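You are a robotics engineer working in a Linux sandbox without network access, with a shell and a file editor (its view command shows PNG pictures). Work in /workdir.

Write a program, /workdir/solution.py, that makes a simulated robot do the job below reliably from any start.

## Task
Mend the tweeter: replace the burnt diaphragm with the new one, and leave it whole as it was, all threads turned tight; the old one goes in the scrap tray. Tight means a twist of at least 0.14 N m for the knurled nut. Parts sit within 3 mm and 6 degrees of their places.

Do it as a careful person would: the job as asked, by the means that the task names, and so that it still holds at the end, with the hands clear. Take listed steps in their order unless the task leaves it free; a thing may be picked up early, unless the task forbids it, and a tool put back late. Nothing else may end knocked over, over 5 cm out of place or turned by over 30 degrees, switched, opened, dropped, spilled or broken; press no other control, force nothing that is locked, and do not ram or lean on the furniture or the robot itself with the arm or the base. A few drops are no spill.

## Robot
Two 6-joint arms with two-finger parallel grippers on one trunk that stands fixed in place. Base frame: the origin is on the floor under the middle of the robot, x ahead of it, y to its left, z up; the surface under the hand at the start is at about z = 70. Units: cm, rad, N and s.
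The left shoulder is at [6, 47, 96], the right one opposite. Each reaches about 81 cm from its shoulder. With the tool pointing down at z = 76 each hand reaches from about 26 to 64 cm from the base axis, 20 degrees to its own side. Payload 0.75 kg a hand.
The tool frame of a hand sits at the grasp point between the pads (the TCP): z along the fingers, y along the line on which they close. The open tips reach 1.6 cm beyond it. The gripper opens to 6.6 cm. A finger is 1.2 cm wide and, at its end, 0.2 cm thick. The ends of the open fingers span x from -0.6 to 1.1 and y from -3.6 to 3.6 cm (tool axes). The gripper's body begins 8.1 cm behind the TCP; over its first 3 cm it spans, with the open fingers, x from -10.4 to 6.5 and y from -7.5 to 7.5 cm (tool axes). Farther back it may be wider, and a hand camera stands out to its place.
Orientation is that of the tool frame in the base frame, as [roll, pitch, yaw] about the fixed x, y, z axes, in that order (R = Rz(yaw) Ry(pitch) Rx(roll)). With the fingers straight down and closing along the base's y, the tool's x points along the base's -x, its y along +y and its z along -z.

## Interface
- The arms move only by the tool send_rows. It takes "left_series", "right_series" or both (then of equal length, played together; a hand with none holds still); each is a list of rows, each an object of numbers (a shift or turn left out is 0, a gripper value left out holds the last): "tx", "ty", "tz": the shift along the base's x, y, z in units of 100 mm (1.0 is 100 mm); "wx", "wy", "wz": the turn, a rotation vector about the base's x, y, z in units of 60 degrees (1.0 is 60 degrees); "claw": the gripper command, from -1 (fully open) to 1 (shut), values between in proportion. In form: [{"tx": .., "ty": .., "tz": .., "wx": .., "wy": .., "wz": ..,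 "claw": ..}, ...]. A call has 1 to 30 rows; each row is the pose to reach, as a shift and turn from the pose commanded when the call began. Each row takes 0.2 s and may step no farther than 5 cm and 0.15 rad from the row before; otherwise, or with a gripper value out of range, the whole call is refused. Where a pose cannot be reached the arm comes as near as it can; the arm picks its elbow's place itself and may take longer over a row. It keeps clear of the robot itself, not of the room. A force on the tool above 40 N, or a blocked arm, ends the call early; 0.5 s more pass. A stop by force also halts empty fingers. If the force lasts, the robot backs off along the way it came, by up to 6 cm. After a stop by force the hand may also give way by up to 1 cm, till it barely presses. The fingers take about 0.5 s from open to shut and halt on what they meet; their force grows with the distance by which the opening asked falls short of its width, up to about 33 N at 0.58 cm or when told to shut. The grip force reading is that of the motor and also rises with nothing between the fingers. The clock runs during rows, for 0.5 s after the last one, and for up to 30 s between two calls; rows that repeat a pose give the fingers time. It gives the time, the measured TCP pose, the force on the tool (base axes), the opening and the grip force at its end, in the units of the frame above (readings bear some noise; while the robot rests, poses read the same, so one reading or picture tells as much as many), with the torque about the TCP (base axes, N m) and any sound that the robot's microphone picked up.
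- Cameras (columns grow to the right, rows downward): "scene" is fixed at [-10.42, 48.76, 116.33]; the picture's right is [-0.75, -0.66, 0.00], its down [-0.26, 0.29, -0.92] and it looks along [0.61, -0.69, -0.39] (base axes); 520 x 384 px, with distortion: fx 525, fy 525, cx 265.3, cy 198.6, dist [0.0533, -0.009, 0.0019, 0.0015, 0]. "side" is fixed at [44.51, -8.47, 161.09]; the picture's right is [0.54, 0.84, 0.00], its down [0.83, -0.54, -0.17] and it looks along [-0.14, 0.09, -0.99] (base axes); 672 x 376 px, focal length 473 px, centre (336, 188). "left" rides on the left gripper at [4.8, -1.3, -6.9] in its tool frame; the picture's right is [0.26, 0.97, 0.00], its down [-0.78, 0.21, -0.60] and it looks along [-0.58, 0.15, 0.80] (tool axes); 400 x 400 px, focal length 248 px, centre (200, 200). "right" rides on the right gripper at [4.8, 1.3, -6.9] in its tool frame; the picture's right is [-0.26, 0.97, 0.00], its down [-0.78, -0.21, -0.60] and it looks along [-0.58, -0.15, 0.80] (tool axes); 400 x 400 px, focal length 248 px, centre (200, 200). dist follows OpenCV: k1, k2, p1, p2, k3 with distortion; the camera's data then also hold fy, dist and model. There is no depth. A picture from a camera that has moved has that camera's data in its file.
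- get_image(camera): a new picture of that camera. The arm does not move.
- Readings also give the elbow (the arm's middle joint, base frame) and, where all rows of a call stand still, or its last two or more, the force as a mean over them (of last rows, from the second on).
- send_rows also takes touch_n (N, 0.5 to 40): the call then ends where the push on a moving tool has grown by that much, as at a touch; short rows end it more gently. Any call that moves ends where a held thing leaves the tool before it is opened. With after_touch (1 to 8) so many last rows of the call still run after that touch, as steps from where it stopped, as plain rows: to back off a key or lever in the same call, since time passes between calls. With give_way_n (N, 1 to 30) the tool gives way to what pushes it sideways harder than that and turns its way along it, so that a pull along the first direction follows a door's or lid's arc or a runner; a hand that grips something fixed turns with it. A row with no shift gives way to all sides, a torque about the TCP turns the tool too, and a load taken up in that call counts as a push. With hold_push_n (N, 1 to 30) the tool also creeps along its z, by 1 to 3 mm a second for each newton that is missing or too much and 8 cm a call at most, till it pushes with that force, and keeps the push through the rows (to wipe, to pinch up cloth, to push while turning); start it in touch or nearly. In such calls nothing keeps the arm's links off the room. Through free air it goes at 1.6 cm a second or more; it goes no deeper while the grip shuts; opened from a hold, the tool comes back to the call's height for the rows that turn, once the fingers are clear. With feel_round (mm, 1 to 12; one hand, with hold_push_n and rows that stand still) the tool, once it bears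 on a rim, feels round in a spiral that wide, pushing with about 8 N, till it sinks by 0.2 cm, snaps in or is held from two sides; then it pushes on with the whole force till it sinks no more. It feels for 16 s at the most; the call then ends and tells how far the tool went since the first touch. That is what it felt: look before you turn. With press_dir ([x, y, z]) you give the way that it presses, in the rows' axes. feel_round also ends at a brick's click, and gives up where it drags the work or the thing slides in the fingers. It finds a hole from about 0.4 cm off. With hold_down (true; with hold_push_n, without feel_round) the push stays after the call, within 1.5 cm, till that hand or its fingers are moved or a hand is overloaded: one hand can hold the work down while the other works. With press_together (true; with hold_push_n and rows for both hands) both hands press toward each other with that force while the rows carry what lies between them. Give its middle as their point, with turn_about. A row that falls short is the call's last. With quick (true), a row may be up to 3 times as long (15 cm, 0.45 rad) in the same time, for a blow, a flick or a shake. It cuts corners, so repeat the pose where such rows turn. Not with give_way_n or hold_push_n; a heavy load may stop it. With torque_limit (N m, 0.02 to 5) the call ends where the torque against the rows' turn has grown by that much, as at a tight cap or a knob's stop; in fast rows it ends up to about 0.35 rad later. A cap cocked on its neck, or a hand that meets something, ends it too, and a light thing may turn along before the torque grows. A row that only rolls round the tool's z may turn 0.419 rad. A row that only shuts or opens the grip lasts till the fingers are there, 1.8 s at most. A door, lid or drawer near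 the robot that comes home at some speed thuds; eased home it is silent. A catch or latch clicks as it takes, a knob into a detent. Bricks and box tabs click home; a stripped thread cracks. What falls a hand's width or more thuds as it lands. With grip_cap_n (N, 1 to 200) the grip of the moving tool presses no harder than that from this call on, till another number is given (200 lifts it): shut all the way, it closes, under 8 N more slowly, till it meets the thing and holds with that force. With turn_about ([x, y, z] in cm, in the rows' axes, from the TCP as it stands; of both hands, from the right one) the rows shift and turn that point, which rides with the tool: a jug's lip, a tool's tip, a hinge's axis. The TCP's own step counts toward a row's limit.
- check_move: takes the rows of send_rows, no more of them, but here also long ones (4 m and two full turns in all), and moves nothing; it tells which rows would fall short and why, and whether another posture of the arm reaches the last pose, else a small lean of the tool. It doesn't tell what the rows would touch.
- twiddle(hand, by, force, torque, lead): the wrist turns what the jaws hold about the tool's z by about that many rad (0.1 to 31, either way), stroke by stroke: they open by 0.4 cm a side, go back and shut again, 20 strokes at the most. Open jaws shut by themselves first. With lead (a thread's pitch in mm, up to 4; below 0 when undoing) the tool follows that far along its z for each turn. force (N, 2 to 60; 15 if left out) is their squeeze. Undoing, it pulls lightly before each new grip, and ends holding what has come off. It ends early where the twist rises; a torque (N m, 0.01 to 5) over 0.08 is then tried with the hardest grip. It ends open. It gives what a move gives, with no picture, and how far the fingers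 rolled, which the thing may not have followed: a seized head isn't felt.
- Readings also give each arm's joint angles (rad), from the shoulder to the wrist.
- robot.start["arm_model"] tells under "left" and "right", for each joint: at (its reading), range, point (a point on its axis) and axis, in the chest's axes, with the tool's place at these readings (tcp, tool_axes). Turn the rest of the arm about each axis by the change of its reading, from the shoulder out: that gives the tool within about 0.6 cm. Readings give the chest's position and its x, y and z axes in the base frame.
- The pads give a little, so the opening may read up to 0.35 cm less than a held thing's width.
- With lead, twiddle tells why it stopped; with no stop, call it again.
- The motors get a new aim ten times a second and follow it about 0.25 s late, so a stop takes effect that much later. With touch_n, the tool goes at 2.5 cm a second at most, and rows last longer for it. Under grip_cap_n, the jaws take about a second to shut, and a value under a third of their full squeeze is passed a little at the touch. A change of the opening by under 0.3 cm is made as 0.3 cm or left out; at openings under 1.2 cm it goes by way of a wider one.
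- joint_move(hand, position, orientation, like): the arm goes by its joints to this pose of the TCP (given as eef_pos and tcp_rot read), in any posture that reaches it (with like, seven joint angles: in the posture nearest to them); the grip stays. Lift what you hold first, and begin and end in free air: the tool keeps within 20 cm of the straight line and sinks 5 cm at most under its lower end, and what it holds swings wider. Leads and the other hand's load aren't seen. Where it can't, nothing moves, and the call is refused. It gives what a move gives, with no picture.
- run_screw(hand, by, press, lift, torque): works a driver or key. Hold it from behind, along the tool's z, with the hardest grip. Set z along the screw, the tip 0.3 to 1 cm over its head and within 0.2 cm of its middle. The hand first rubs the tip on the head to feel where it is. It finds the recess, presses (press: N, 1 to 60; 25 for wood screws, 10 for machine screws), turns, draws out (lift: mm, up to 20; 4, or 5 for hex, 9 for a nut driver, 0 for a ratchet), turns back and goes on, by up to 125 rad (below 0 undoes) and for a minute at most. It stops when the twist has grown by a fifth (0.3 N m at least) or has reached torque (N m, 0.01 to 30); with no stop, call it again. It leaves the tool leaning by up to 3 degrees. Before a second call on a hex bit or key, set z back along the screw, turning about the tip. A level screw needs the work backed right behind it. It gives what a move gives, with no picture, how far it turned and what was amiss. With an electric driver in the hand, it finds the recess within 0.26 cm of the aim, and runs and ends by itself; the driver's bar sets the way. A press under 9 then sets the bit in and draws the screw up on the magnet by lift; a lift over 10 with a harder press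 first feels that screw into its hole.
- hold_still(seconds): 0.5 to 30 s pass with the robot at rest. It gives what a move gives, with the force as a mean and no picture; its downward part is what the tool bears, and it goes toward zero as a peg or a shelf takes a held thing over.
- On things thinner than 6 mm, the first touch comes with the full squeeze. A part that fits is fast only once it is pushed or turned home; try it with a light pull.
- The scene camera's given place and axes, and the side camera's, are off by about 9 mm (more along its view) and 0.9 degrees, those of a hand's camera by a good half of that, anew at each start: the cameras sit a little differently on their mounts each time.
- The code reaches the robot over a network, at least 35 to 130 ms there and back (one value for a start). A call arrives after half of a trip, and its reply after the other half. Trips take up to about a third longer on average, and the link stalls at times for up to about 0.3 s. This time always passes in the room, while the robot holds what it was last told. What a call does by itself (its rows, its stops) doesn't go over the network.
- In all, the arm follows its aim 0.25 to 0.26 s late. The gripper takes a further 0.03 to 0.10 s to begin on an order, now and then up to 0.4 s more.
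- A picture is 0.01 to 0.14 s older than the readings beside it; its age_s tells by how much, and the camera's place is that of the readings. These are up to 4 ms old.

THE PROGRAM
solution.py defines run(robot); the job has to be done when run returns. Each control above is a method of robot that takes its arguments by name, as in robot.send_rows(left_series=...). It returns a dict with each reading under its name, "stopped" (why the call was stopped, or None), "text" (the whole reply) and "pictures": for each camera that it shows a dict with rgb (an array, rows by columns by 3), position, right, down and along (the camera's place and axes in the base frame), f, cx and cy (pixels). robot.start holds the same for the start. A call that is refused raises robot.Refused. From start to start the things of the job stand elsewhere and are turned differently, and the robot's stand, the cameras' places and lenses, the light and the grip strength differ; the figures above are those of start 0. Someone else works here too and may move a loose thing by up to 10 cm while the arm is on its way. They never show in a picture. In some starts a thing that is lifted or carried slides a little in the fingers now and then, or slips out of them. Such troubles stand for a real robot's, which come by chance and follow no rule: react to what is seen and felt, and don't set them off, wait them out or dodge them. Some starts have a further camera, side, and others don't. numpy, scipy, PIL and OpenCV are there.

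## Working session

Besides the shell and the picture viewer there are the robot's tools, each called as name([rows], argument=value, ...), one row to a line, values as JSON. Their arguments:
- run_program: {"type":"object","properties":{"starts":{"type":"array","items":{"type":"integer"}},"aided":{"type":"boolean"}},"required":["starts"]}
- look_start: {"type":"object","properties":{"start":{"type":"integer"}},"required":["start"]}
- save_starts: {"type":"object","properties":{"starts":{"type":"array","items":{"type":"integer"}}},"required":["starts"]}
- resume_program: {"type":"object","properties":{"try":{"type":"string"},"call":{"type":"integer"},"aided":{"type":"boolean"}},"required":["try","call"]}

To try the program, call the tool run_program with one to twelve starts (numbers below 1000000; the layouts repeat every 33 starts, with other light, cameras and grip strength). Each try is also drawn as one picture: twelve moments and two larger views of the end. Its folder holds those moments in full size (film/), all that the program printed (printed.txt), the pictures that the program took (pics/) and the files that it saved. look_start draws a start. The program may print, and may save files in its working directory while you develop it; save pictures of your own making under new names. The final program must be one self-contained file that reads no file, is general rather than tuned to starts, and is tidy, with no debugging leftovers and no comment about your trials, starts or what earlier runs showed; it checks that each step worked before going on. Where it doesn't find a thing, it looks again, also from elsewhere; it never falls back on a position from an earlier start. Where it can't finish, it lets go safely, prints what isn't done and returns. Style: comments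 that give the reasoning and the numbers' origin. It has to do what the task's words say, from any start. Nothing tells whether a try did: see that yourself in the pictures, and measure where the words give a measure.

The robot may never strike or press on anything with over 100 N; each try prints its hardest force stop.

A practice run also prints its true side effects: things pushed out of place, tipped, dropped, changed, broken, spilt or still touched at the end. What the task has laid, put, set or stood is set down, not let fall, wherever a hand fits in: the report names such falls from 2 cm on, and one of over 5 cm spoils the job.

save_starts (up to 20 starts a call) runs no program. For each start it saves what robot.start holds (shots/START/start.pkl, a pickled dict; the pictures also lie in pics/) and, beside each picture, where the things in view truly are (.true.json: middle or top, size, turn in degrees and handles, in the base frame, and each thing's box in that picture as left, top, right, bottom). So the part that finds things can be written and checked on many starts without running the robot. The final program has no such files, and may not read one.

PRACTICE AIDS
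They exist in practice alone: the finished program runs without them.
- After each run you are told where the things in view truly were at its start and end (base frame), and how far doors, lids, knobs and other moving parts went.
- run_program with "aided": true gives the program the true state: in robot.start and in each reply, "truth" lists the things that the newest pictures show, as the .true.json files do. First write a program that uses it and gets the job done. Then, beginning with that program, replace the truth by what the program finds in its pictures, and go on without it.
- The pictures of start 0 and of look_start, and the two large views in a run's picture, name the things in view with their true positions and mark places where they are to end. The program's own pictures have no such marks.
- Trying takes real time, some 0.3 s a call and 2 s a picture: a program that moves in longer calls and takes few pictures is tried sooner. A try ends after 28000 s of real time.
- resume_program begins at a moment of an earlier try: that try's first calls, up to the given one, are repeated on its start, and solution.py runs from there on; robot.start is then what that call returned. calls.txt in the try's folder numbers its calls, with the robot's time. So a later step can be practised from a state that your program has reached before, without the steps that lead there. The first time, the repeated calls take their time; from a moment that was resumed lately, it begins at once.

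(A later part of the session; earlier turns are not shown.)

View /workdir/v/c.png

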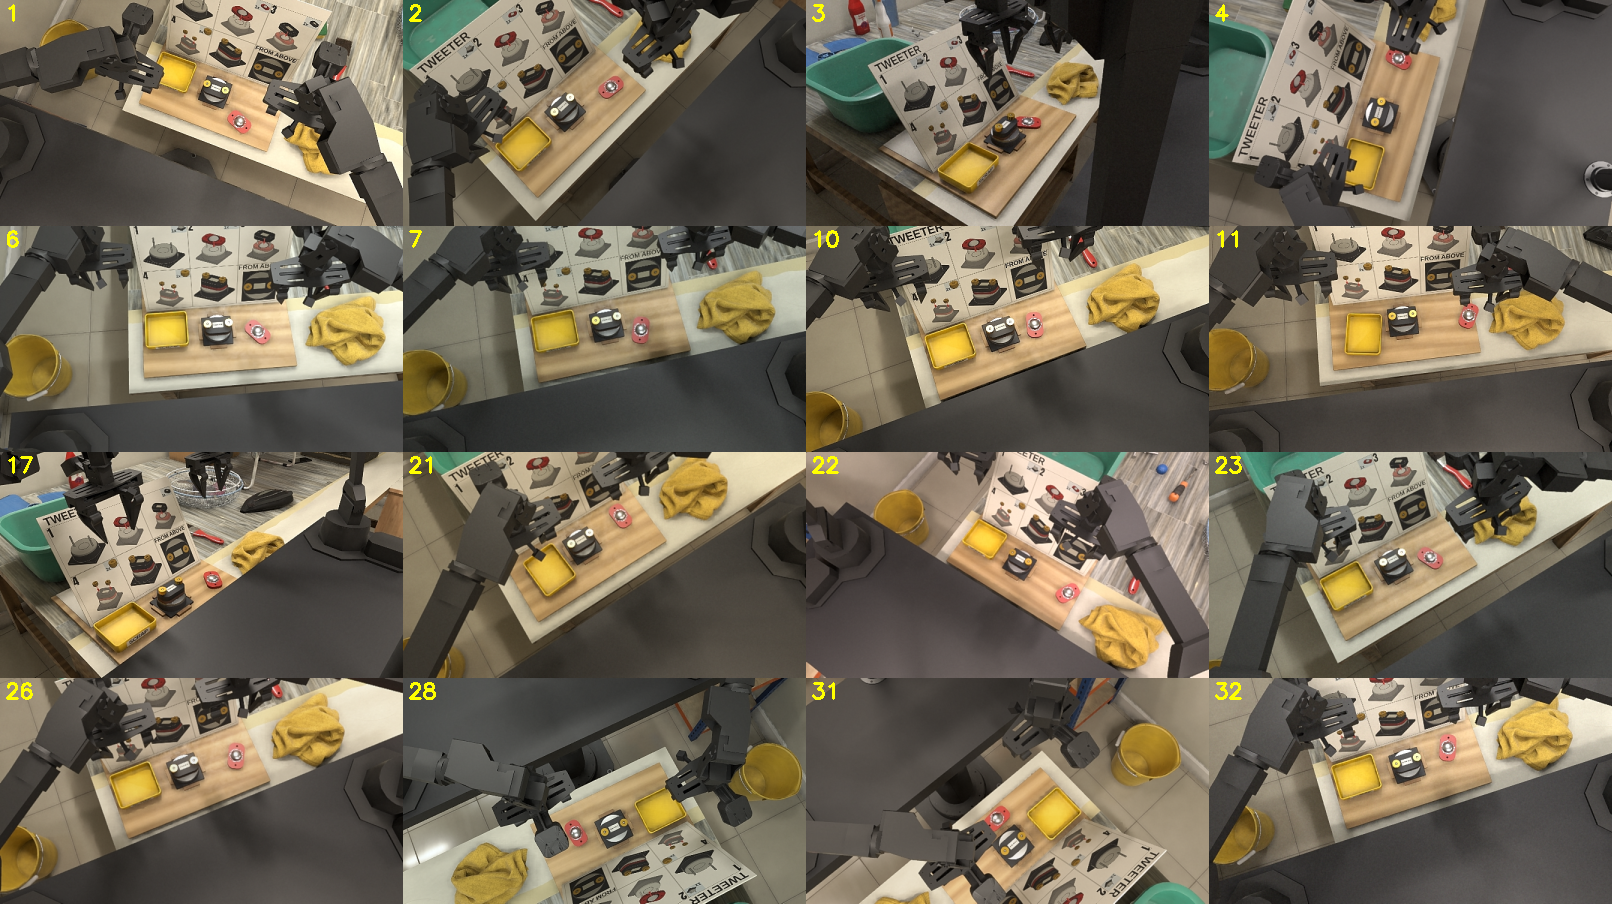

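View /workdir/v/d.png

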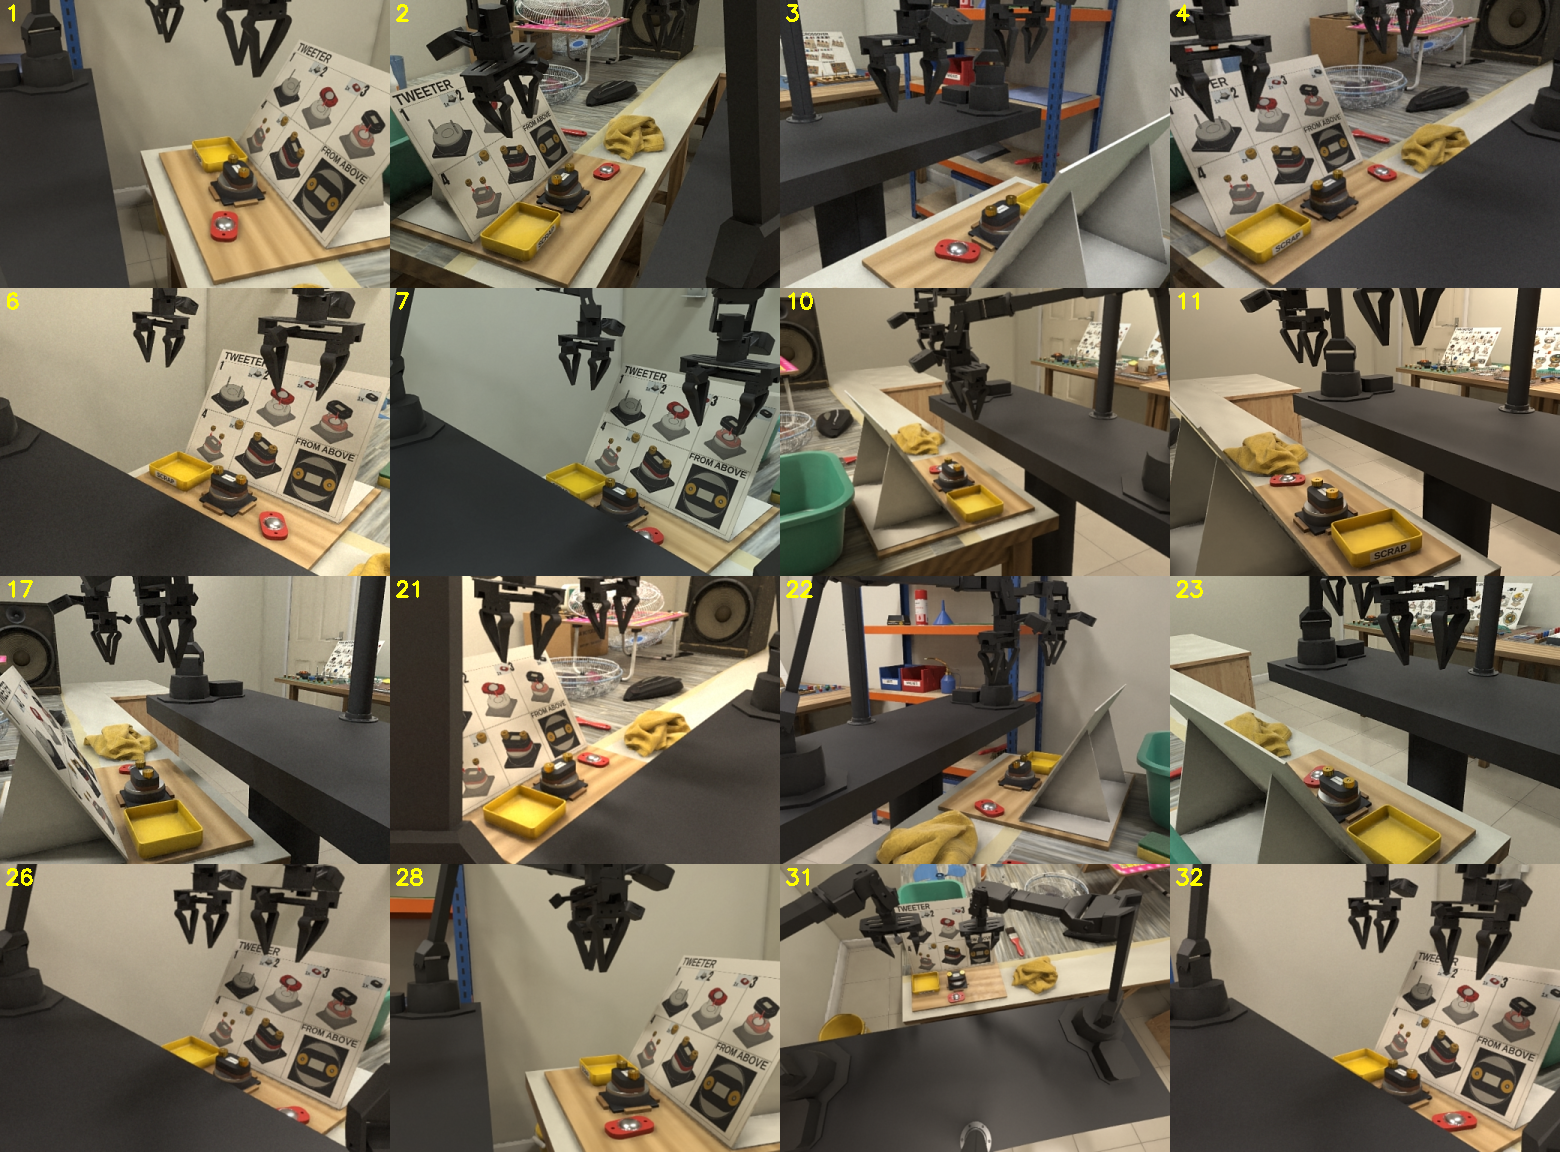

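```bash
cd /workdir; cat > solution.py <<'E'
import numpy as np, pickle, time, os
from scipy.spatial.transform import Rotation as Rot
LOG=[]
def down(yaw): return Rot.from_euler('xyz',[np.pi,0,np.pi+yaw]).as_matrix()
class Arm:
    def __init__(s,robot,name):
        s.r=robot; s.n=name; s.take(robot.start); s.cp=s.p.copy(); s.cR=s.R.copy()
    def take(s,o):
        s.o=o; s.p=np.array(o[s.n+'_eef_pos']); s.R=Rot.from_euler('xyz',o[s.n+'_tcp_rot']).as_matrix()
    def go(s,p,R=None,claw=None,step=3.0,hold=0,**kw):
        R=s.cR if R is None else R
        d=np.array(p,float)-s.cp; w=Rot.from_matrix(R@s.cR.T).as_rotvec()
        n=max(1,int(np.ceil(max(np.linalg.norm(d)/step,np.linalg.norm(w)/0.14))))
        rows=[]
        for i in list(range(1,n+1))+[n]*hold:
            a=d*i/n/10; b=w*i/n/(np.pi/3)
            row=dict(tx=a[0],ty=a[1],tz=a[2],wx=b[0],wy=b[1],wz=b[2])
            if claw is not None: row['claw']=claw
            rows.append({k:float(v) for k,v in row.items()})
        o=s.r.send_rows(**{s.n+'_series':rows},**kw)
        s.cp=np.array(p,float); s.cR=R; s.take(o)
        print(s.n,'t',o['time'],'cmd',np.round(s.cp,2),'err',np.round(s.p-s.cp,2),'roterr',np.round(np.degrees(Rot.from_matrix(s.R@s.cR.T).as_rotvec()),2),'F',o[s.n+'_wrist_force'],o['stopped'],list(o['pictures']))
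        return o
    def pic(s,tag):
        o=s.r.get_image(camera=s.n); s.take(o) if s.n+'_eef_pos' in o else None
        LOG.append((tag,s.n,o,s.o)); return o
def run(robot):
    print(os.getcwd(), [m for m in dir(robot) if not m.startswith('_')])
    T={t['name']:t for t in robot.start['truth']}
    c=np.array(T['driver magnet']['centre']); c[2]=0
    R=Arm(robot,'right'); L=Arm(robot,'left')
    o=L.go([30,28,98],hold=1); print(o['text']); print(o.keys())
    o=R.go(c+[0,0,92],hold=1); o=R.pic('a'); print(o['text']); print(o.keys())
    R.go(c+[0,0,86],hold=1); R.pic('b')
    R.go(c+[0,0,82.5],hold=1); R.pic('c')
    R.go(c+[0,0,86],down(np.pi/2),hold=1); R.pic('d')
    R.go(c+[0,0,82.5],hold=1); R.pic('e')
    # small steps
    for ax in range(3):
        for k in list(range(1,7))+list(range(5,-1,-1)):
            d=np.zeros(3); d[ax]=0.15*k
            R.go(c+[0,0,82.5]+d)
    R.pic('f')
    R.go(c+[0,0,84],claw=0.0,hold=3); R.pic('g')
    R.go(c+[0,0,84],claw=1.0,hold=3); R.pic('h')
    n=np.array(T['new diaphragm']['centre']); n[2]=0
    R.go(n+[0,0,84],down(0),claw=-1,hold=1); R.pic('i')
    R.go(n+[0,0,77],down(0),claw=-1,hold=1); R.pic('j')
    R.go([30,-28,98],down(0),hold=1)
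    L.go(c+[0,0,92],hold=1); L.pic('k')
    L.go(c+[0,0,86],hold=1); L.pic('l')
    L.go(c+[0,0,84],down(-np.pi/2),hold=1); L.pic('m')
    L.go(c+[0,0,82.5],hold=1); L.pic('n')
    print(robot.hold_still(seconds=2)['text'])
    print(robot.check_move(left_series=[dict(ty=-1.0)]))
    pickle.dump(LOG,open('log.pkl','wb'))
E
```

```text
(no output)
```

run_program(starts=[4], aided=true)

```text
start 4: the program ran to its end; ended at 59 s after 67 calls; force stops 0; side effects: none; picture: runs/003_start4/film.png
truly, at the start (base frame, cm): new diaphragm middle [38.2, -20.3, 72.0], turned -13.0 degrees; black back cover middle [38.5, -2.0, 76.0], turned -90.0 degrees; knurled nut middle [38.5, 1.0, 77.5], turned -90.0 degrees; knurled nut middle [38.5, -5.0, 77.5], turned -90.0 degrees; burnt diaphragm middle [38.5, -2.0, 75.2], turned -90.0 degrees; scrap top [39.5, 13.0, 71.6], turned -90.0 degrees; scrap tray middle [39.5, 13.0, 72.6], turned -90.0 degrees; tweeter leaflet middle [56.0, -2.0, 84.5], turned -90.0 degrees; driver magnet middle [38.5, -2.0, 74.6], turned -90.0 degrees; service board middle [46.0, -2.0, 71.0], turned -90.0 degrees; small yellow t-shirt middle [36.2, -42.1, 72.6], its own corners (two of the hem, then the upper outer ends) [[38.0, -42.9, 70.1], [34.6, -37.1, 70.1], [32.4, -33.4, 70.5], [42.8, -49.4, 70.1]], the middle of its top edge [36.1, -30.6, 70.1], 24% lying open
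truly, at the end (base frame, cm): new diaphragm middle [38.2, -20.3, 72.0], turned -13.0 degrees; black back cover middle [38.5, -2.0, 76.0], turned -90.0 degrees; knurled nut middle [38.5, 1.0, 77.5], turned -90.0 degrees; knurled nut middle [38.5, -5.0, 77.5], turned -90.0 degrees; burnt diaphragm middle [38.5, -2.0, 75.2], turned -90.0 degrees; scrap top [39.5, 13.0, 71.6], turned -90.0 degrees; driver magnet middle [38.5, -2.0, 74.6], turned -90.0 degrees; service board middle [46.0, -2.0, 71.0], turned -90.0 degrees; tweeter leaflet middle [56.0, -2.0, 84.5], turned -90.0 degrees; scrap tray middle [39.5, 13.0, 72.6], turned -90.0 degrees; small yellow t-shirt middle [36.2, -42.1, 72.6], its own corners (two of the hem, then the upper outer ends) [[38.0, -42.9, 70.1], [34.6, -37.1, 70.1], [32.4, -33.4, 70.5], [42.8, -49.4, 70.1]], the middle of its top edge [36.1, -30.6, 70.1], 24% lying open; paint brush middle [61.0, -38.0, 70.8], turned 5.0 degrees
: [2.13, 1.98, -2.23]
right_wrist_torque: [0.06, -0.12, -0.01]
right_gripper_width: 6.6
right_grip_force: 0.0
right_joint angles: [0.665, -0.126, 0.0, 1.995, 0.005, 1.286, 0.661]
right_elbow: [7.69, -45.7, 126.51]
chest position: [0.01, -0.01, 95.98]
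chest axes: [[1.0, 0.0, 0.0], [0.0, 1.0, 0.0], [0.0, 0.0, 1.0]]
{'stopped': None, 'text': 'left hand would fall short: row 1 (row 1: joint 2 at its end (1 is at the shoulder); short by 7.7 cm and 0.0 rad; no clear posture reaches the last pose from here)', 'left hand would fall short': 'row 1 (row 1: joint 2 at its end (1 is at the shoulder); short by 7.7 cm and 0.0 rad; no clear posture reaches the last pose from here)', 'truth': [{'name': 'new diaphragm', 'centre': [38.2, -20.3, 72.0], 'size': [7.9, 4.8, 1.7], 'yaw': -13.0, 'tilt': 0, 'foot_top_z': [71.2, 72.9]}, {'name': 'black back cover', 'centre': [38.5, -2.0, 76.0], 'size': [7.9, 4.8, 1.5], 'yaw': -90.0, 'tilt': 0, 'foot_top_z': [75.3, 76.8]}, {'name': 'knurled nut', 'centre': [38.5, 1.0, 77.5], 'size': [2.2, 2.2, 1.4], 'yaw': -90.0, 'tilt': 0, 'foot_top_z': [76.8, 78.2]}, {'name': 'knurled nut', 'centre': [38.5, -5.0, 77.5], 'size': [2.2, 2.2, 1.4], 'yaw': -90.0, 'tilt': 0, 'foot_top_z': [76.8, 78.2]}, {'name': 'burnt diaphragm', 'centre': [38.5, -2.0, 75.2], 'size': [7.9, 4.8, 1.7], 'yaw': -90.0, 'tilt': 0, 'foot_top_z': [74.4, 76.1]}, {'name': 'scrap', 'top': [39.5, 13.0, 71.6], 'size': [11.9, 9.9], 'yaw': -90.0}, {'name': 'driver magnet', 'centre': [38.5, -2.0, 74.6], 'size': [9.0, 9.0, 6.9], 'yaw': -90.0, 'tilt': 0, 'foot_top_z': [71.2, 78.1]}, {'name': 'service board', 'centre': [46.0, -2.0, 71.0], 'size': [45.0, 40.0, 2.0], 'yaw': -90.0, 'tilt': 0, 'foot_top_z': [70.0, 72.0]}, {'name': 'tweeter leaflet', 'centre': [56.0, -2.0, 84.5], 'size': [42.0, 19.3, 26.5], 'yaw': -90.0, 'tilt': 0, 'foot_top_z': [71.2, 97.7]}, {'name': 'scrap tray', 'centre': [39.5, 13.0, 72.6], 'size': [12.5, 10.5, 2.8], 'yaw': -90.0, 'tilt': 0, 'foot_top_z': [71.2, 74.0]}, {'name': 'small yellow t-shirt', 'centre': [36.2, -42.1, 72.6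], 'corners': [[46.0, -51.2, 70.7], [39.6, -31.2, 70.8], [25.1, -38.6, 70.6], [30.0, -50.0, 73.1]], 'top_z': 77.3, 'own_corners': [[38.0, -42.9, 70.1], [34.6, -37.1, 70.1], [32.4, -33.4, 70.5], [42.8, -49.4, 70.1]], 'lies_open': 0.24, 'neck': [36.1, -30.6, 70.1]}, {'name': 'paint brush', 'centre': [61.0, -38.0, 70.8], 'size': [22.0, 5.1, 1.7], 'yaw': 5.0, 'tilt': 0, 'foot_top_z': [70.0, 71.7], 'handles': [[54.6, -38.6, 70.8]]}], 'pictures': {}}
```

```bash
cd /workdir; ls runs/*; ls runs/003_start4/*/ | head -60; cut -c1-260 runs/003_start4/printed.txt | head -130
```

```text
calls.txt
film
film.png
log.pkl
pics
printed.txt
solution.py
runs/003_start4/film/:
00_0s.png
01_5s.png
02_11s.png
03_16s.png
04_21s.png
05_27s.png
06_32s.png
07_37s.png
08_44s.png
09_51s.png
10_56s.png
11_59s.png

runs/003_start4/pics/:
000_left.json
000_left.png
000_right.json
000_right.png
000_scene.json
000_scene.png
000_side.json
000_side.png
003_right.json
003_right.png
006_right.json
006_right.png
008_right.json
008_right.png
010_right.json
010_right.png
013_right.json
013_right.png
055_right.json
055_right.png
057_right.json
057_right.png
059_right.json
059_right.png
062_right.json
062_right.png
064_right.json
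064_right.png
068_left.json
068_left.png
070_left.json
070_left.png
072_left.json
072_left.png
075_left.json
075_left.png
/workdir/runs/003_start4 ['Refused', 'start']
left t 1.8 cmd [30. 28. 98.] err [ 0.14 -0.2  -0.21] roterr [ 0.29  0.46 -0.12] F [4.9, -5.7, 0.2] None []
time: 1.8
left_eef_pos: [30.14, 27.8, 97.79]
left_tcp_rot: [3.126, -0.017, 3.138]
left_wrist_force: [4.9, -5.7, 0.2]
left_wrist_torque: [0.08, 0.13, 0.0]
left_gripper_width: 6.6
left_grip_force: 0.1
left_joint angles: [0.674, -0.11, 0.0, 1.976, -0.002, 1.3, 0.67]
left_elbow: [7.99, 45.39, 126.49]
right_eef_pos: [31.88, -15.39, 104.54]
right_tcp_rot: [-3.133, -0.007, -3.141]
right_wrist_force: [-0.6, -2.8, -0.4]
right_wrist_torque: [0.2, -0.1, 0.0]
right_gripper_width: 6.6
right_grip_force: 0.0
right_joint angles: [0.885, 0.175, 0.0, 1.396, 0.0, 1.581, 0.883]
right_elbow: [12.99, -38.41, 124.49]
left joints allow a turn about the tool's z of: [3.665, -2.269]
chest position: [0.01, -0.01, 95.98]
chest axes: [[1.0, 0.0, 0.0], [0.0, 1.0, 0.0], [0.0, 0.0, 1.0]]
dict_keys(['stopped', 'text', 'time', 'left_eef_pos', 'left_tcp_rot', 'left_wrist_force', 'left_wrist_torque', 'left_gripper_width', 'left_grip_force', 'left_joint angles', 'left_elbow', 'right_eef_pos', 'right_tcp_rot', 'right_wrist_force', 'right_wrist_torqu
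right t 3.9 cmd [38.5 -2.  92. ] err [-0.09 -0.33  0.06] roterr [ 0.   -0.11 -0.06] F [-8.8, -11.2, -2.3] None []
taken
dict_keys(['stopped', 'text', 'taken', 'truth', 'pictures'])
right t 5.1 cmd [38.5 -2.  86. ] err [-0.14 -0.2   0.42] roterr [ 0.29 -0.29 -0.  ] F [2.3, 2.3, 2.4] None []
right t 6.3 cmd [38.5 -2.  82.5] err [-0.15 -0.17  0.55] roterr [ 0.4 -0.4 -0. ] F [1.7, 2.2, 3.6] None []
right t 9.6 cmd [38.5 -2.  86. ] err [-0.48 -0.5  -1.52] roterr [-1.2   2.33 -0.15] F [-2.5, -3.8, -3.4] None []
right t 10.8 cmd [38.5 -2.  82.5] err [-0.18 -0.06  0.52] roterr [ 0.23  1.29 -0.07] F [1.4, 1.0, 2.3] None []
right t 11.6 cmd [38.65 -2.   82.5 ] err [-0.35 -0.11  0.25] roterr [ 0.    1.52 -0.07] F [-4.5, -4.7, 0.7] None []
right t 12.3 cmd [38.8 -2.  82.5] err [-0.4  -0.23  0.21] roterr [ 0.    1.52 -0.07] F [-6.1, -5.3, 1.3] None []
right t 13.1 cmd [38.95 -2.   82.5 ] err [-0.29 -0.24  0.1 ] roterr [-0.11  1.52 -0.01] F [-7.5, -10.2, -0.5] None []
right t 13.8 cmd [39.1 -2.  82.5] err [-0.35 -0.2   0.06] roterr [-0.11  1.52 -0.01] F [-8.2, -10.6, 0.6] None []
right t 14.6 cmd [39.25 -2.   82.5 ] err [-0.35 -0.24  0.03] roterr [-0.11  1.52 -0.01] F [-7.5, -10.7, 0.2] None []
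right t 15.3 cmd [39.4 -2.  82.5] err [-0.39 -0.21 -0.01] roterr [-0.11  1.52 -0.01] F [-9.3, -9.4, 0.4] None []
right t 16.1 cmd [39.25 -2.   82.5 ] err [-0.23 -0.2  -0.01] roterr [-0.11  1.52 -0.01] F [-2.1, -1.7, 0.6] None []
right t 16.8 cmd [39.1 -2.  82.5] err [-0.08 -0.2  -0.02] roterr [-0.11  1.52 -0.01] F [-3.5, -4.2, 1.4] None []
right t 17.6 cmd [38.95 -2.   82.5 ] err [-0.04 -0.35 -0.23] roterr [-0.29  1.7  -0.02] F [4.3, 4.7, 2.1] None []
right t 18.3 cmd [38.8 -2.  82.5] err [ 0.01 -0.36 -0.35] roterr [-0.4   1.81 -0.08] F [4.4, 4.8, 1.0] None []
right t 19.1 cmd [38.65 -2.   82.5 ] err [-0.04 -0.36 -0.54] roterr [-0.63  1.93 -0.14] F [4.1, 6.8, 1.0] None []
right t 19.8 cmd [38.5 -2.  82.5] err [-0.09 -0.56 -0.94] roterr [-1.03  2.15 -0.15] F [6.1, 7.0, -0.4] None []
right t 20.6 cmd [38.5  -1.85 82.5 ] err [-0.2  -0.64 -0.91] roterr [-1.03  2.15 -0.15] F [-2.2, -3.4, -0.7] None []
right t 21.4 cmd [38.5 -1.7 82.5] err [-0.15 -0.57 -0.74] roterr [-0.69  1.93 -0.14] F [-5.6, -7.5, -0.2] None []
right t 22.1 cmd [38.5  -1.55 82.5 ] err [-0.07 -0.56 -0.42] roterr [-0.4   1.81 -0.08] F [-7.3, -9.0, -1.4] None []
right t 22.9 cmd [38.5 -1.4 82.5] err [-0.07 -0.53 -0.17] roterr [-0.28  1.58 -0.13] F [-8.4, -9.4, -1.5] None []
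right t 23.8 cmd [38.5  -1.25 82.5 ] err [-0.04 -0.5   0.08] roterr [-0.11  1.52 -0.13] F [-6.3, -10.4, 0.3] None []
right t 24.6 cmd [38.5 -1.1 82.5] err [-0.1  -0.46  0.04] roterr [-0.11  1.52 -0.13] F [-7.4, -11.4, -0.3] None []
right t 25.3 cmd [38.5  -1.25 82.5 ] err [-0.1  -0.3   0.05] roterr [-0.11  1.52 -0.13] F [-4.1, -5.6, 0.4] None []
right t 26.1 cmd [38.5 -1.4 82.5] err [-0.11 -0.16  0.02] roterr [-0.11  1.52 -0.13] F [2.0, 4.7, 1.3] None []
right t 26.8 cmd [38.5  -1.55 82.5 ] err [-0.18 -0.16 -0.25] roterr [-0.4   1.7  -0.07] F [4.6, 4.9, 1.4] None []
right t 27.6 cmd [38.5 -1.7 82.5] err [-0.33 -0.24 -0.71] roterr [-0.69  1.93 -0.14] F [3.9, 6.4, 0.8] None []
right t 28.3 cmd [38.5  -1.85 82.5 ] err [-0.4  -0.2  -0.85] roterr [-0.92  2.1  -0.03] F [5.7, 7.6, 0.7] None []
right t 29.1 cmd [38.5 -2.  82.5] err [-0.49 -0.36 -1.28] roterr [-1.32  2.38 -0.04] F [6.2, 9.2, -0.6] None []
right t 29.8 cmd [38.5  -2.   82.65] err [-0.48 -0.38 -1.44] roterr [-1.32  2.38 -0.04] F [3.4, 5.0, -0.8] None []
right t 30.6 cmd [38.5 -2.  82.8] err [-0.47 -0.39 -1.57] roterr [-1.32  2.38 -0.04] F [2.5, 3.4, -0.9] None []
right t 31.4 cmd [38.5  -2.   82.95] err [-0.5  -0.43 -1.69] roterr [-1.43  2.38 -0.04] F [1.1, 3.4, -2.1] None []
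right t 32.1 cmd [38.5 -2.  83.1] err [-0.49 -0.45 -1.82] roterr [-1.37  2.5  -0.16] F [3.1, 5.2, -2.9] None []
right t 32.9 cmd [38.5  -2.   83.25] err [-0.51 -0.49 -1.96] roterr [-1.49  2.5  -0.1 ] F [3.3, 5.4, -2.4] None []
right t 33.6 cmd [38.5 -2.  83.4] err [-0.53 -0.53 -2.08] roterr [-1.6   2.61 -0.11] F [4.3, 5.5, -2.3] None []
right t 34.4 cmd [38.5  -2.   83.25] err [-0.54 -0.54 -1.91] roterr [-1.72  2.61 -0.11] F [1.4, 2.8, -2.4] None []
right t 35.1 cmd [38.5 -2.  83.1] err [-0.54 -0.56 -1.72] roterr [-1.6   2.61 -0.11] F [2.6, 2.9, -1.7] None []
right t 35.9 cmd [38.5  -2.   82.95] err [-0.58 -0.57 -1.69] roterr [-1.6   2.61 -0.11] F [7.3, 10.6, -1.7] None []
right t 36.6 cmd [38.5 -2.  82.8] err [-0.56 -0.55 -1.53] roterr [-1.6   2.61 -0.11] F [4.4, 6.8, -1.5] None []
right t 37.4 cmd [38.5  -2.   82.65] err [-0.54 -0.54 -1.38] roterr [-1.49  2.5  -0.1 ] F [3.0, 4.5, -1.2] None []
right t 38.1 cmd [38.5 -2.  82.5] err [-0.47 -0.49 -1.2 ] roterr [-1.37  2.38 -0.1 ] F [3.3, 3.7, -1.1] None []
right t 39.6 cmd [38.5 -2.  84. ] err [-0.62 -0.72 -2.46] roterr [-2.18  2.9  -0.07] F [-0.1, -0.8, -3.9] None []
right t 41.2 cmd [38.5 -2.  84. ] err [-0.59 -0.71 -2.38] roterr [-2.12  2.78 -0.06] F [4.1, 4.6, -3.9] None []
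right t 44.4 cmd [ 38.2 -20.3  84. ] err [-0.46 -0.31 -0.89] roterr [-0.84  1.31  0.5 ] F [5.3, 5.3, -1.9] None []
right t 45.8 cmd [ 38.2 -20.3  77. ] err [-0.01 -0.06  0.81] roterr [ 0.61 -0.4   0.21] F [1.7, 0.9, 3.2] None []
right t 48.2 cmd [ 30. -28.  98.] err [-0.09 -0.12 -0.54] roterr [-0.49  1.09  0.1 ] F [0.9, 1.8, -5.0] None []
left t 51.0 cmd [38.5 -2.  92. ] err [-0.09  0.65  0.29] roterr [-0.35 -0.63 -0.23] F [-4.0, 7.3, -1.1] None []
left t 52.2 cmd [38.5 -2.  86. ] err [-0.29  0.95 -1.95] roterr [ 1.55  0.68 -0.14] F [10.2, -14.0, -0.6] None []
left t 55.4 cmd [38.5 -2.  84. ] err [-0.61  1.01 -1.46] roterr [1.32 2.21 0.04] F [-0.4, -0.9, -2.2] None []
left t 56.4 cmd [38.5 -2.  82.5] err [-0.28  0.6   0.03] roterr [0.11 1.41 0.01] F [1.4, -3.7, 1.6] None []
time: 59.0
left_eef_pos: [38.2, -1.36, 82.45]
left_tcp_rot: [-3.115, -0.002, 1.573]
left_wrist_force: [0.3, -3.3, 0.6]
left_mean force: [1.78, -2.93, 1.71]
left_wrist_torque: [0.16, 0.03, 0.01]
left_gripper_width: 6.6
left_grip_force: 0.0
left_joint angles: [0.977, 1.025, 0.0, 0.684, 0.019, 1.45, -0.597]
left_elbow: [22.1, 23.2, 106.5]
right_eef_pos: [29.98, -28.1, 97.7]
right_tcp_rot: [-3.136, -0.014, 3.141]
right_wrist_force: [2.9, 2.0, -2.7]
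right_mean force: [2.13, 1.98, -2.23]
right_wrist_torque: [0.06, -0.12, -0.01]
right_gripper_width: 6.6
right_grip_force: 0.0
right_joint angles: [0.665, -0.126, 0.0, 1.995, 0.005, 1.286, 0.661]
right_elbow: [7.69, -45.7, 126.51]
chest position: [0.01, -0.01, 95.98]
chest axes: [[1.0, 0.0, 0.0], [0.0, 1.0, 0.0], [0.0, 0.0, 1.0]]
{'stopped': None, 'text': 'left hand would fall short: row 1 (row 1: joint 2 at its end (1 is at the shoulder); short by 7.7 cm and 0.0 rad; no clear posture reaches the last pose from here)', 'left hand would fall short': 'row 1 (row 1: joint 2 at its end (1 
```

```bash
cd /workdir; cat > sheet.py <<'E'
import sys,cv2,numpy as np,os
def sheet(files,out,cols=4,sc=1.0,crop=None):
    ims=[]
    for f in files:
        im=cv2.imread(f) if isinstance(f,str) else f
        if crop: im=im[crop[1]:crop[3],crop[0]:crop[2]]
        im=cv2.resize(im,None,fx=sc,fy=sc,interpolation=cv2.INTER_CUBIC if sc>1 else cv2.INTER_AREA)
        if isinstance(f,str): cv2.putText(im,os.path.basename(f)[:-4],(4,14),0,0.5,(0,255,255),1)
        ims.append(im)
    h=max(i.shape[0] for i in ims); w=max(i.shape[1] for i in ims)
    cols=min(cols,len(ims))
    S=np.zeros((h*((len(ims)+cols-1)//cols),w*cols,3),np.uint8)
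    for k,i in enumerate(ims): S[k//cols*h:k//cols*h+i.shape[0],k%cols*w:k%cols*w+i.shape[1]]=i
    cv2.imwrite(out,S)
if __name__=='__main__':
    sheet(sys.argv[4:],sys.argv[1],int(sys.argv[2]),float(sys.argv[3]))
E
P=runs/003_start4/pics; python3 sheet.py v/a.png 4 1 $P/00[368]_right.png $P/01*.png $P/057*.png $P/059*.png $P/06*.png $P/07[05]*.png;  python3 sheet.py v/b.png 2 2.2 $P/008_right.png $P/013_right.png $P/064_right.png $P/075_left.png
```

```text
(no output)
```

View /workdir/v/a.png

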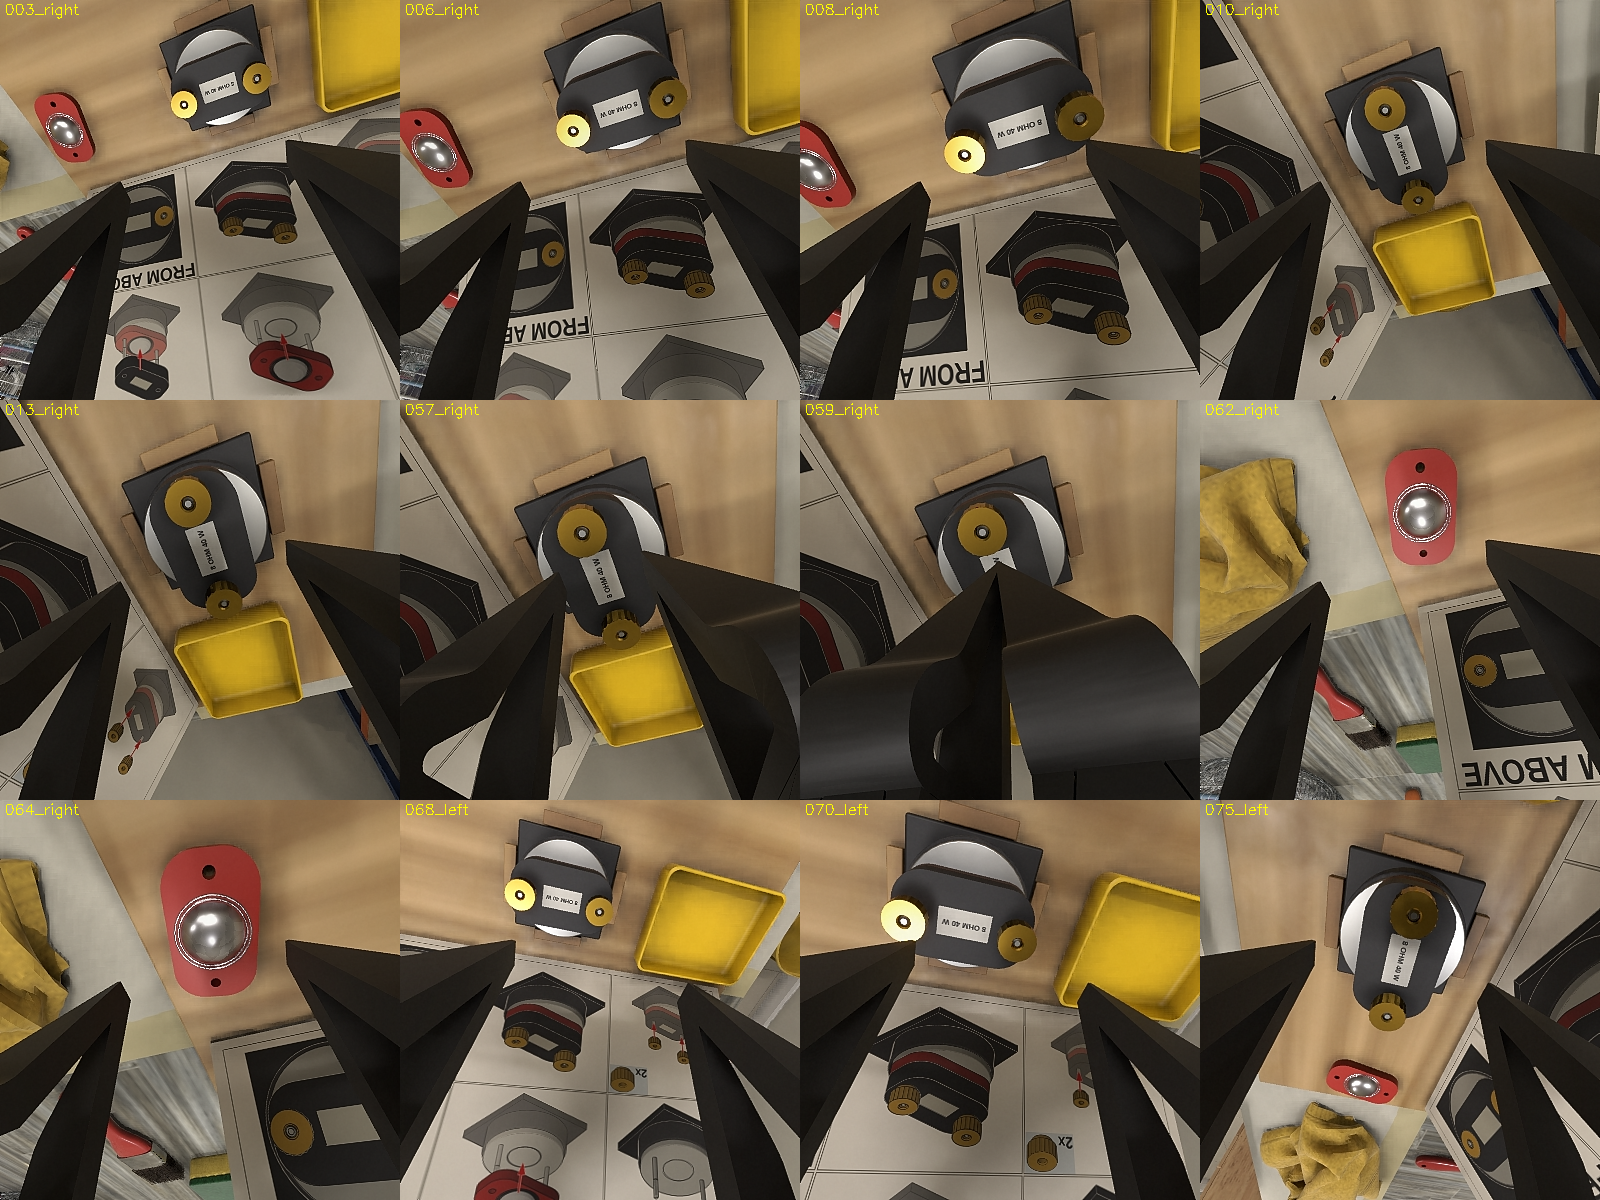

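View /workdir/v/b.png

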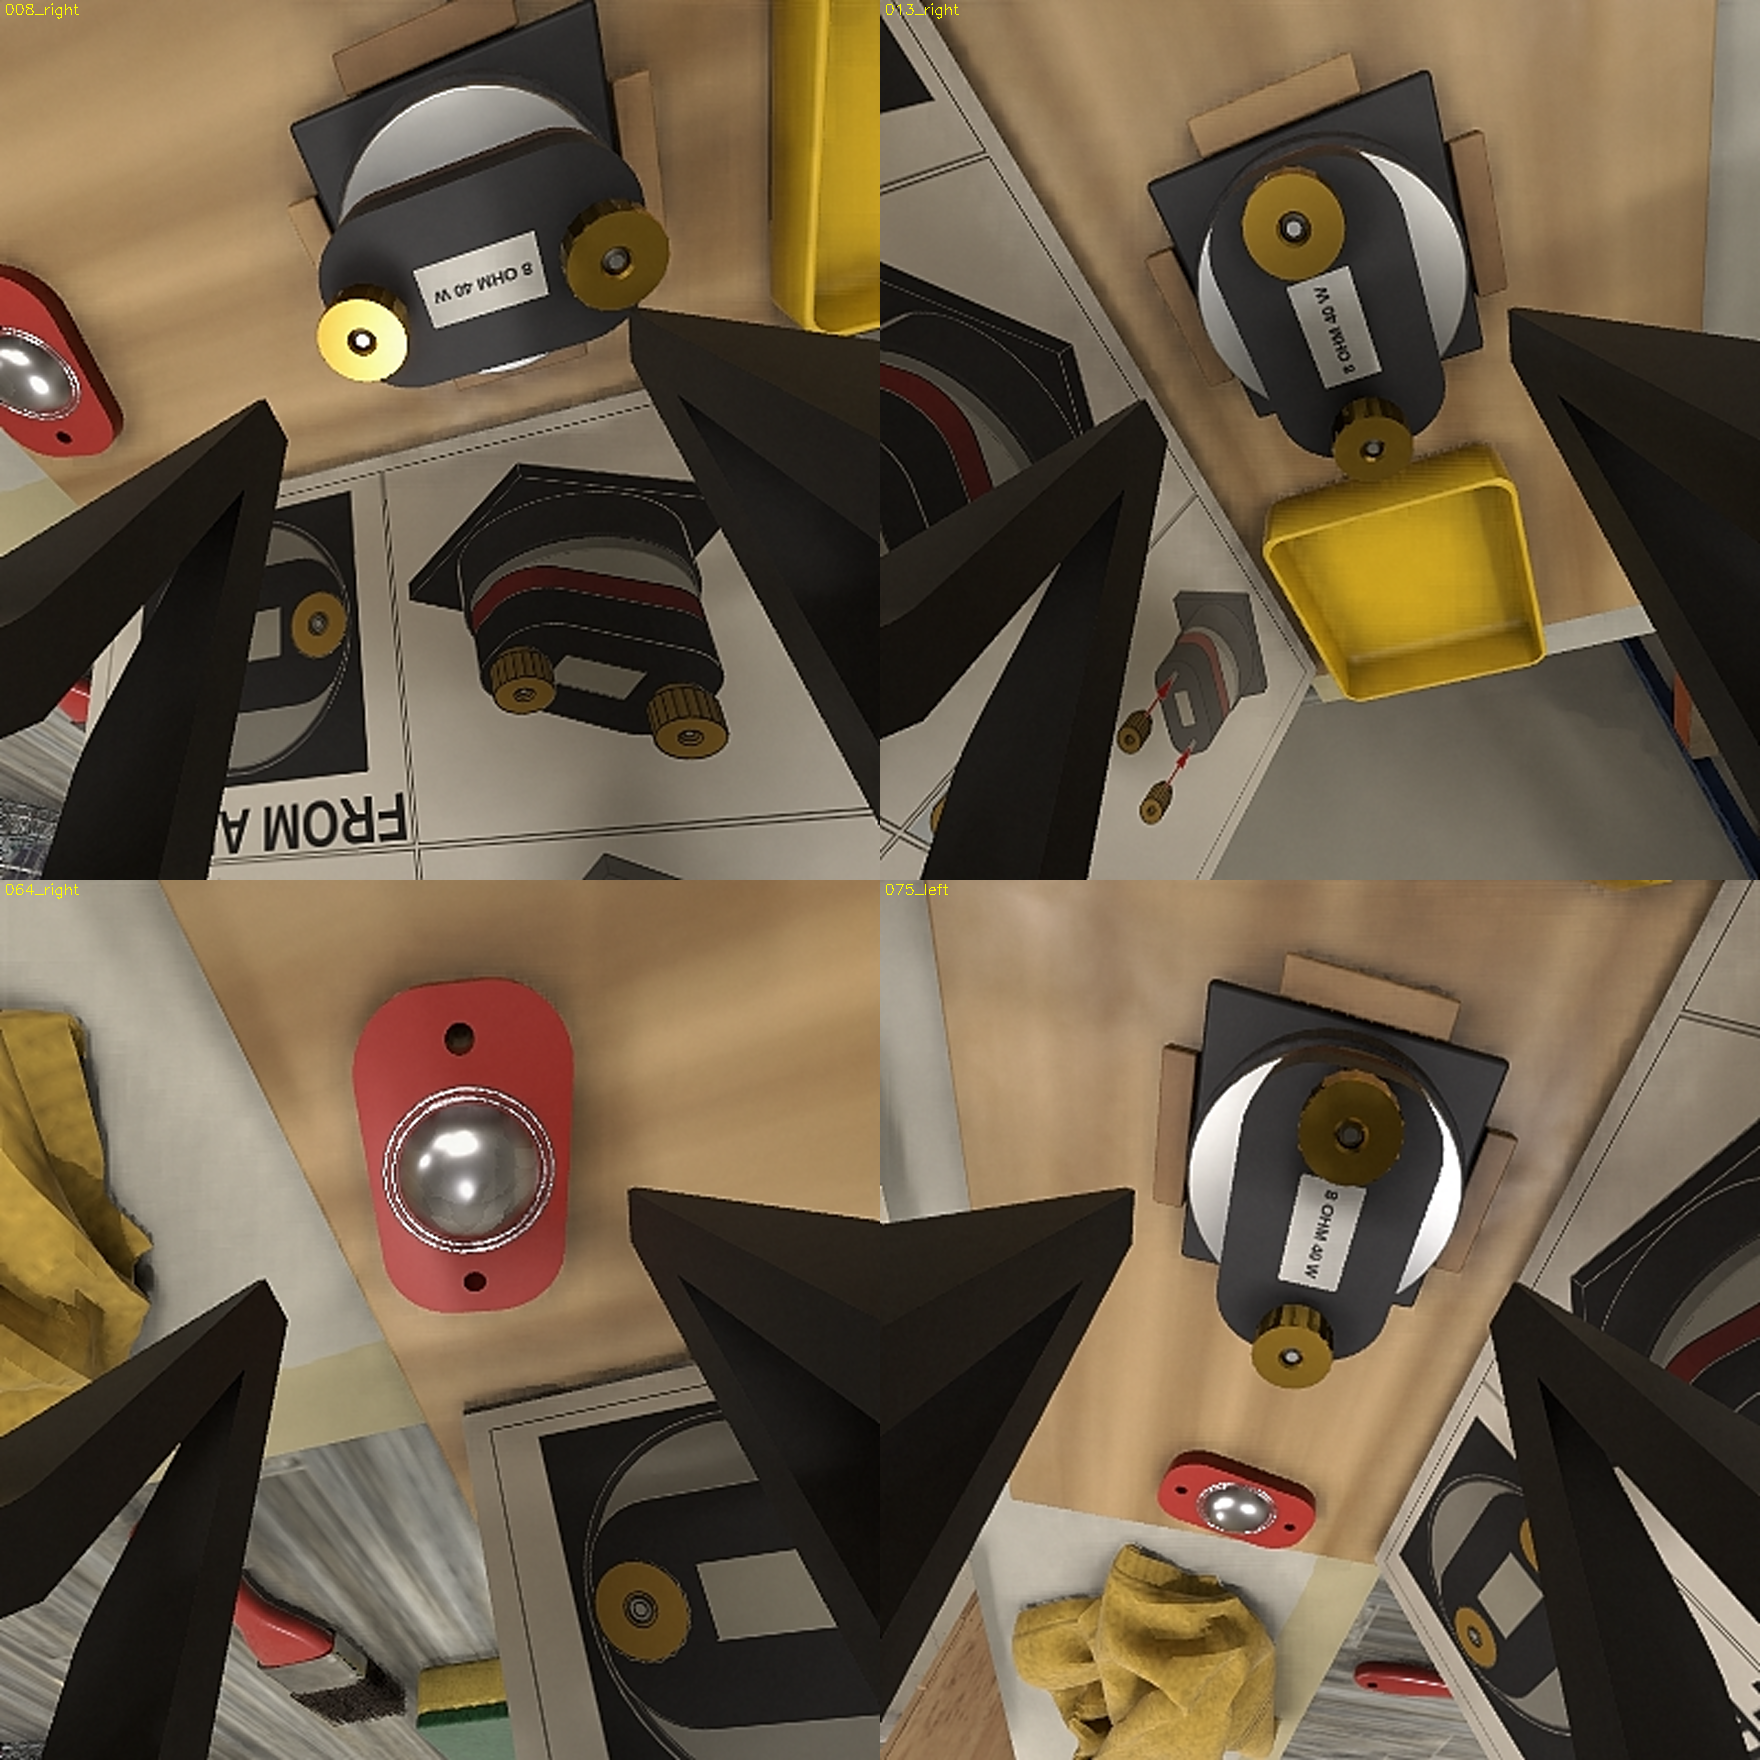

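```bash
cd /workdir; cat > kin.py <<'E'
import numpy as np
from scipy.spatial.transform import Rotation as Rot
def rot(v): return Rot.from_rotvec(v).as_matrix()
def logrot(R): return Rot.from_matrix(R).as_rotvec()
def down(yaw): return Rot.from_euler('xyz',[np.pi,0,np.pi+yaw]).as_matrix()
class Chain:
    def __init__(s,start,side):
        m=start['arm_model'][side]; s.idx=[i for i,a in enumerate(m['axis']) if np.linalg.norm(a)>.5]
        C=np.array(start['chest axes'],float).T; c=np.array(start['chest position'],float)
        s.q0=np.array(m['at'])[s.idx]; s.range=np.array(m['range'])[s.idx]
        s.pt=np.array(m['point'])[s.idx]@C.T+c; s.ax=np.array(m['axis'])[s.idx]@C.T
        s.ax/=np.linalg.norm(s.ax,axis=1)[:,None]
        s.p0=C@m['tcp']+c; s.R0=Rot.from_matrix(C@np.array(m['tool_axes']).T).as_matrix()
    def fk(s,q,jac=False):
        R=np.eye(3); t=np.zeros(3); A=[];P=[]
        for i in range(6):
            A.append(R@s.ax[i]); P.append(R@s.pt[i]+t)
            Q=rot(s.ax[i]*(q[i]-s.q0[i])); t=t+R@(s.pt[i]-Q@s.pt[i]); R=R@Q
        p=R@s.p0+t; Rt=R@s.R0
        if not jac: return p,Rt
        A=np.array(A); return p,Rt,np.vstack([np.cross(A,p-np.array(P)).T,A.T])
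    def ik(s,p,R,q):
        q=np.array(q,float)
        for _ in range(60):
            a,b,J=s.fk(q,True); e=np.r_[p-a,20*logrot(R@b.T)]; J[3:]*=20
            if np.abs(e).max()<1e-4: break
            d=np.linalg.solve(J.T@J+0.05*np.eye(6),J.T@e); q+=d*min(1,0.3/np.abs(d).max())
            q=np.clip(q,s.range[:,0],s.range[:,1])
        return q,np.linalg.norm(e)
E
python3 -c "
from kin import *
import pickle
st=pickle.load(open('shots/4/start.pkl','rb'))
L=pickle.load(open('runs/003_start4/log.pkl','rb'))
np.set_printoptions(precision=3,suppress=True,linewidth=200)
for tag,n,pic,o in L:
    ch=Chain(st,n); q=np.array(o[n+'_joint angles'])[ch.idx]
    p,R=ch.fk(q); Rm=Rot.from_euler('xyz',o[n+'_tcp_rot']).as_matrix()
    c=pic['pictures'][n]; Rc=np.array([c['right'],c['down'],c['along']]).T
    print(tag,q,p-o[n+'_eef_pos'],logrot(R@Rm.T),Rm.T@(c['position']-o[n+'_eef_pos']),logrot(Rm.T@Rc))
"
```

```text
a [0.942 0.784 0.82  0.    1.548 0.942] [ 0.059 -0.069 -0.011] [ 0.     0.    -0.001] [ 4.876  1.408 -6.988] [-0.449 -0.581  1.76 ]
b [0.946 0.815 0.951 0.    1.379 0.946] [-0.009  0.014  0.009] [ 0.001 -0.001 -0.001] [ 4.863  1.418 -6.985] [-0.448 -0.581  1.76 ]
c [0.946 0.852 0.998 0.    1.295 0.946] [-0.005 -0.024 -0.039] [-0.001  0.001 -0.001] [ 4.839  1.412 -6.992] [-0.448 -0.582  1.76 ]
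d [ 0.939  0.848  0.955  0.021  1.379 -0.635] [ 0.033 -0.015  0.021] [ 0.001 -0.     0.   ] [ 4.621  1.336 -7.006] [-0.45  -0.582  1.757]
e [ 0.939  0.862  0.979  0.021  1.312 -0.635] [ 0.038 -0.048 -0.01 ] [-0.001  0.    -0.002] [ 4.633  1.363 -6.99 ] [-0.449 -0.582  1.76 ]
f [ 0.941  0.892  0.983  0.021  1.312 -0.635] [-0.074  0.019 -0.055] [-0.     0.001  0.   ] [ 4.621  1.365 -6.96 ] [-0.45  -0.582  1.759]
g [ 0.941  0.89   0.977  0.019  1.335 -0.635] [-0.045  0.02   0.003] [ 0.001 -0.     0.   ] [ 4.651  1.373 -6.968] [-0.449 -0.583  1.759]
h [ 0.941  0.89   0.976  0.019  1.335 -0.635] [-0.059  0.033 -0.049] [0.001 0.001 0.   ] [ 4.624  1.38  -6.975] [-0.451 -0.581  1.759]
i [0.691 0.422 1.787 0.005 0.96  0.681] [ 0.024 -0.045 -0.041] [ 0.     0.    -0.003] [ 4.859  1.409 -6.981] [-0.448 -0.581  1.76 ]
j [0.689 0.527 1.824 0.005 0.777 0.681] [ 0.068 -0.01   0.029] [ 0.001 -0.002 -0.   ] [ 4.876  1.422 -6.98 ] [-0.449 -0.581  1.759]
k [ 0.981  1.049  0.304 -0.003  1.792  0.976] [ 0.023  0.001 -0.006] [-0.     0.001  0.002] [ 4.699 -1.295 -6.925] [-0.544 -0.417  1.263]
l [ 0.983  1.031  0.616 -0.003  1.536  0.977] [-0.048 -0.099  0.004] [-0.002 -0.001 -0.002] [ 4.748 -1.271 -6.834] [-0.546 -0.416  1.265]
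m [ 0.977  1.023  0.682  0.019  1.477 -0.595] [ 0.056 -0.019  0.016] [-0.001 -0.     0.001] [ 4.782 -1.177 -6.922] [-0.543 -0.418  1.263]
n [ 0.977  1.023  0.682  0.019  1.452 -0.597] [ 0.006 -0.022  0.013] [-0.001 -0.    -0.   ] [ 4.764 -1.209 -6.913] [-0.543 -0.418  1.263]
```

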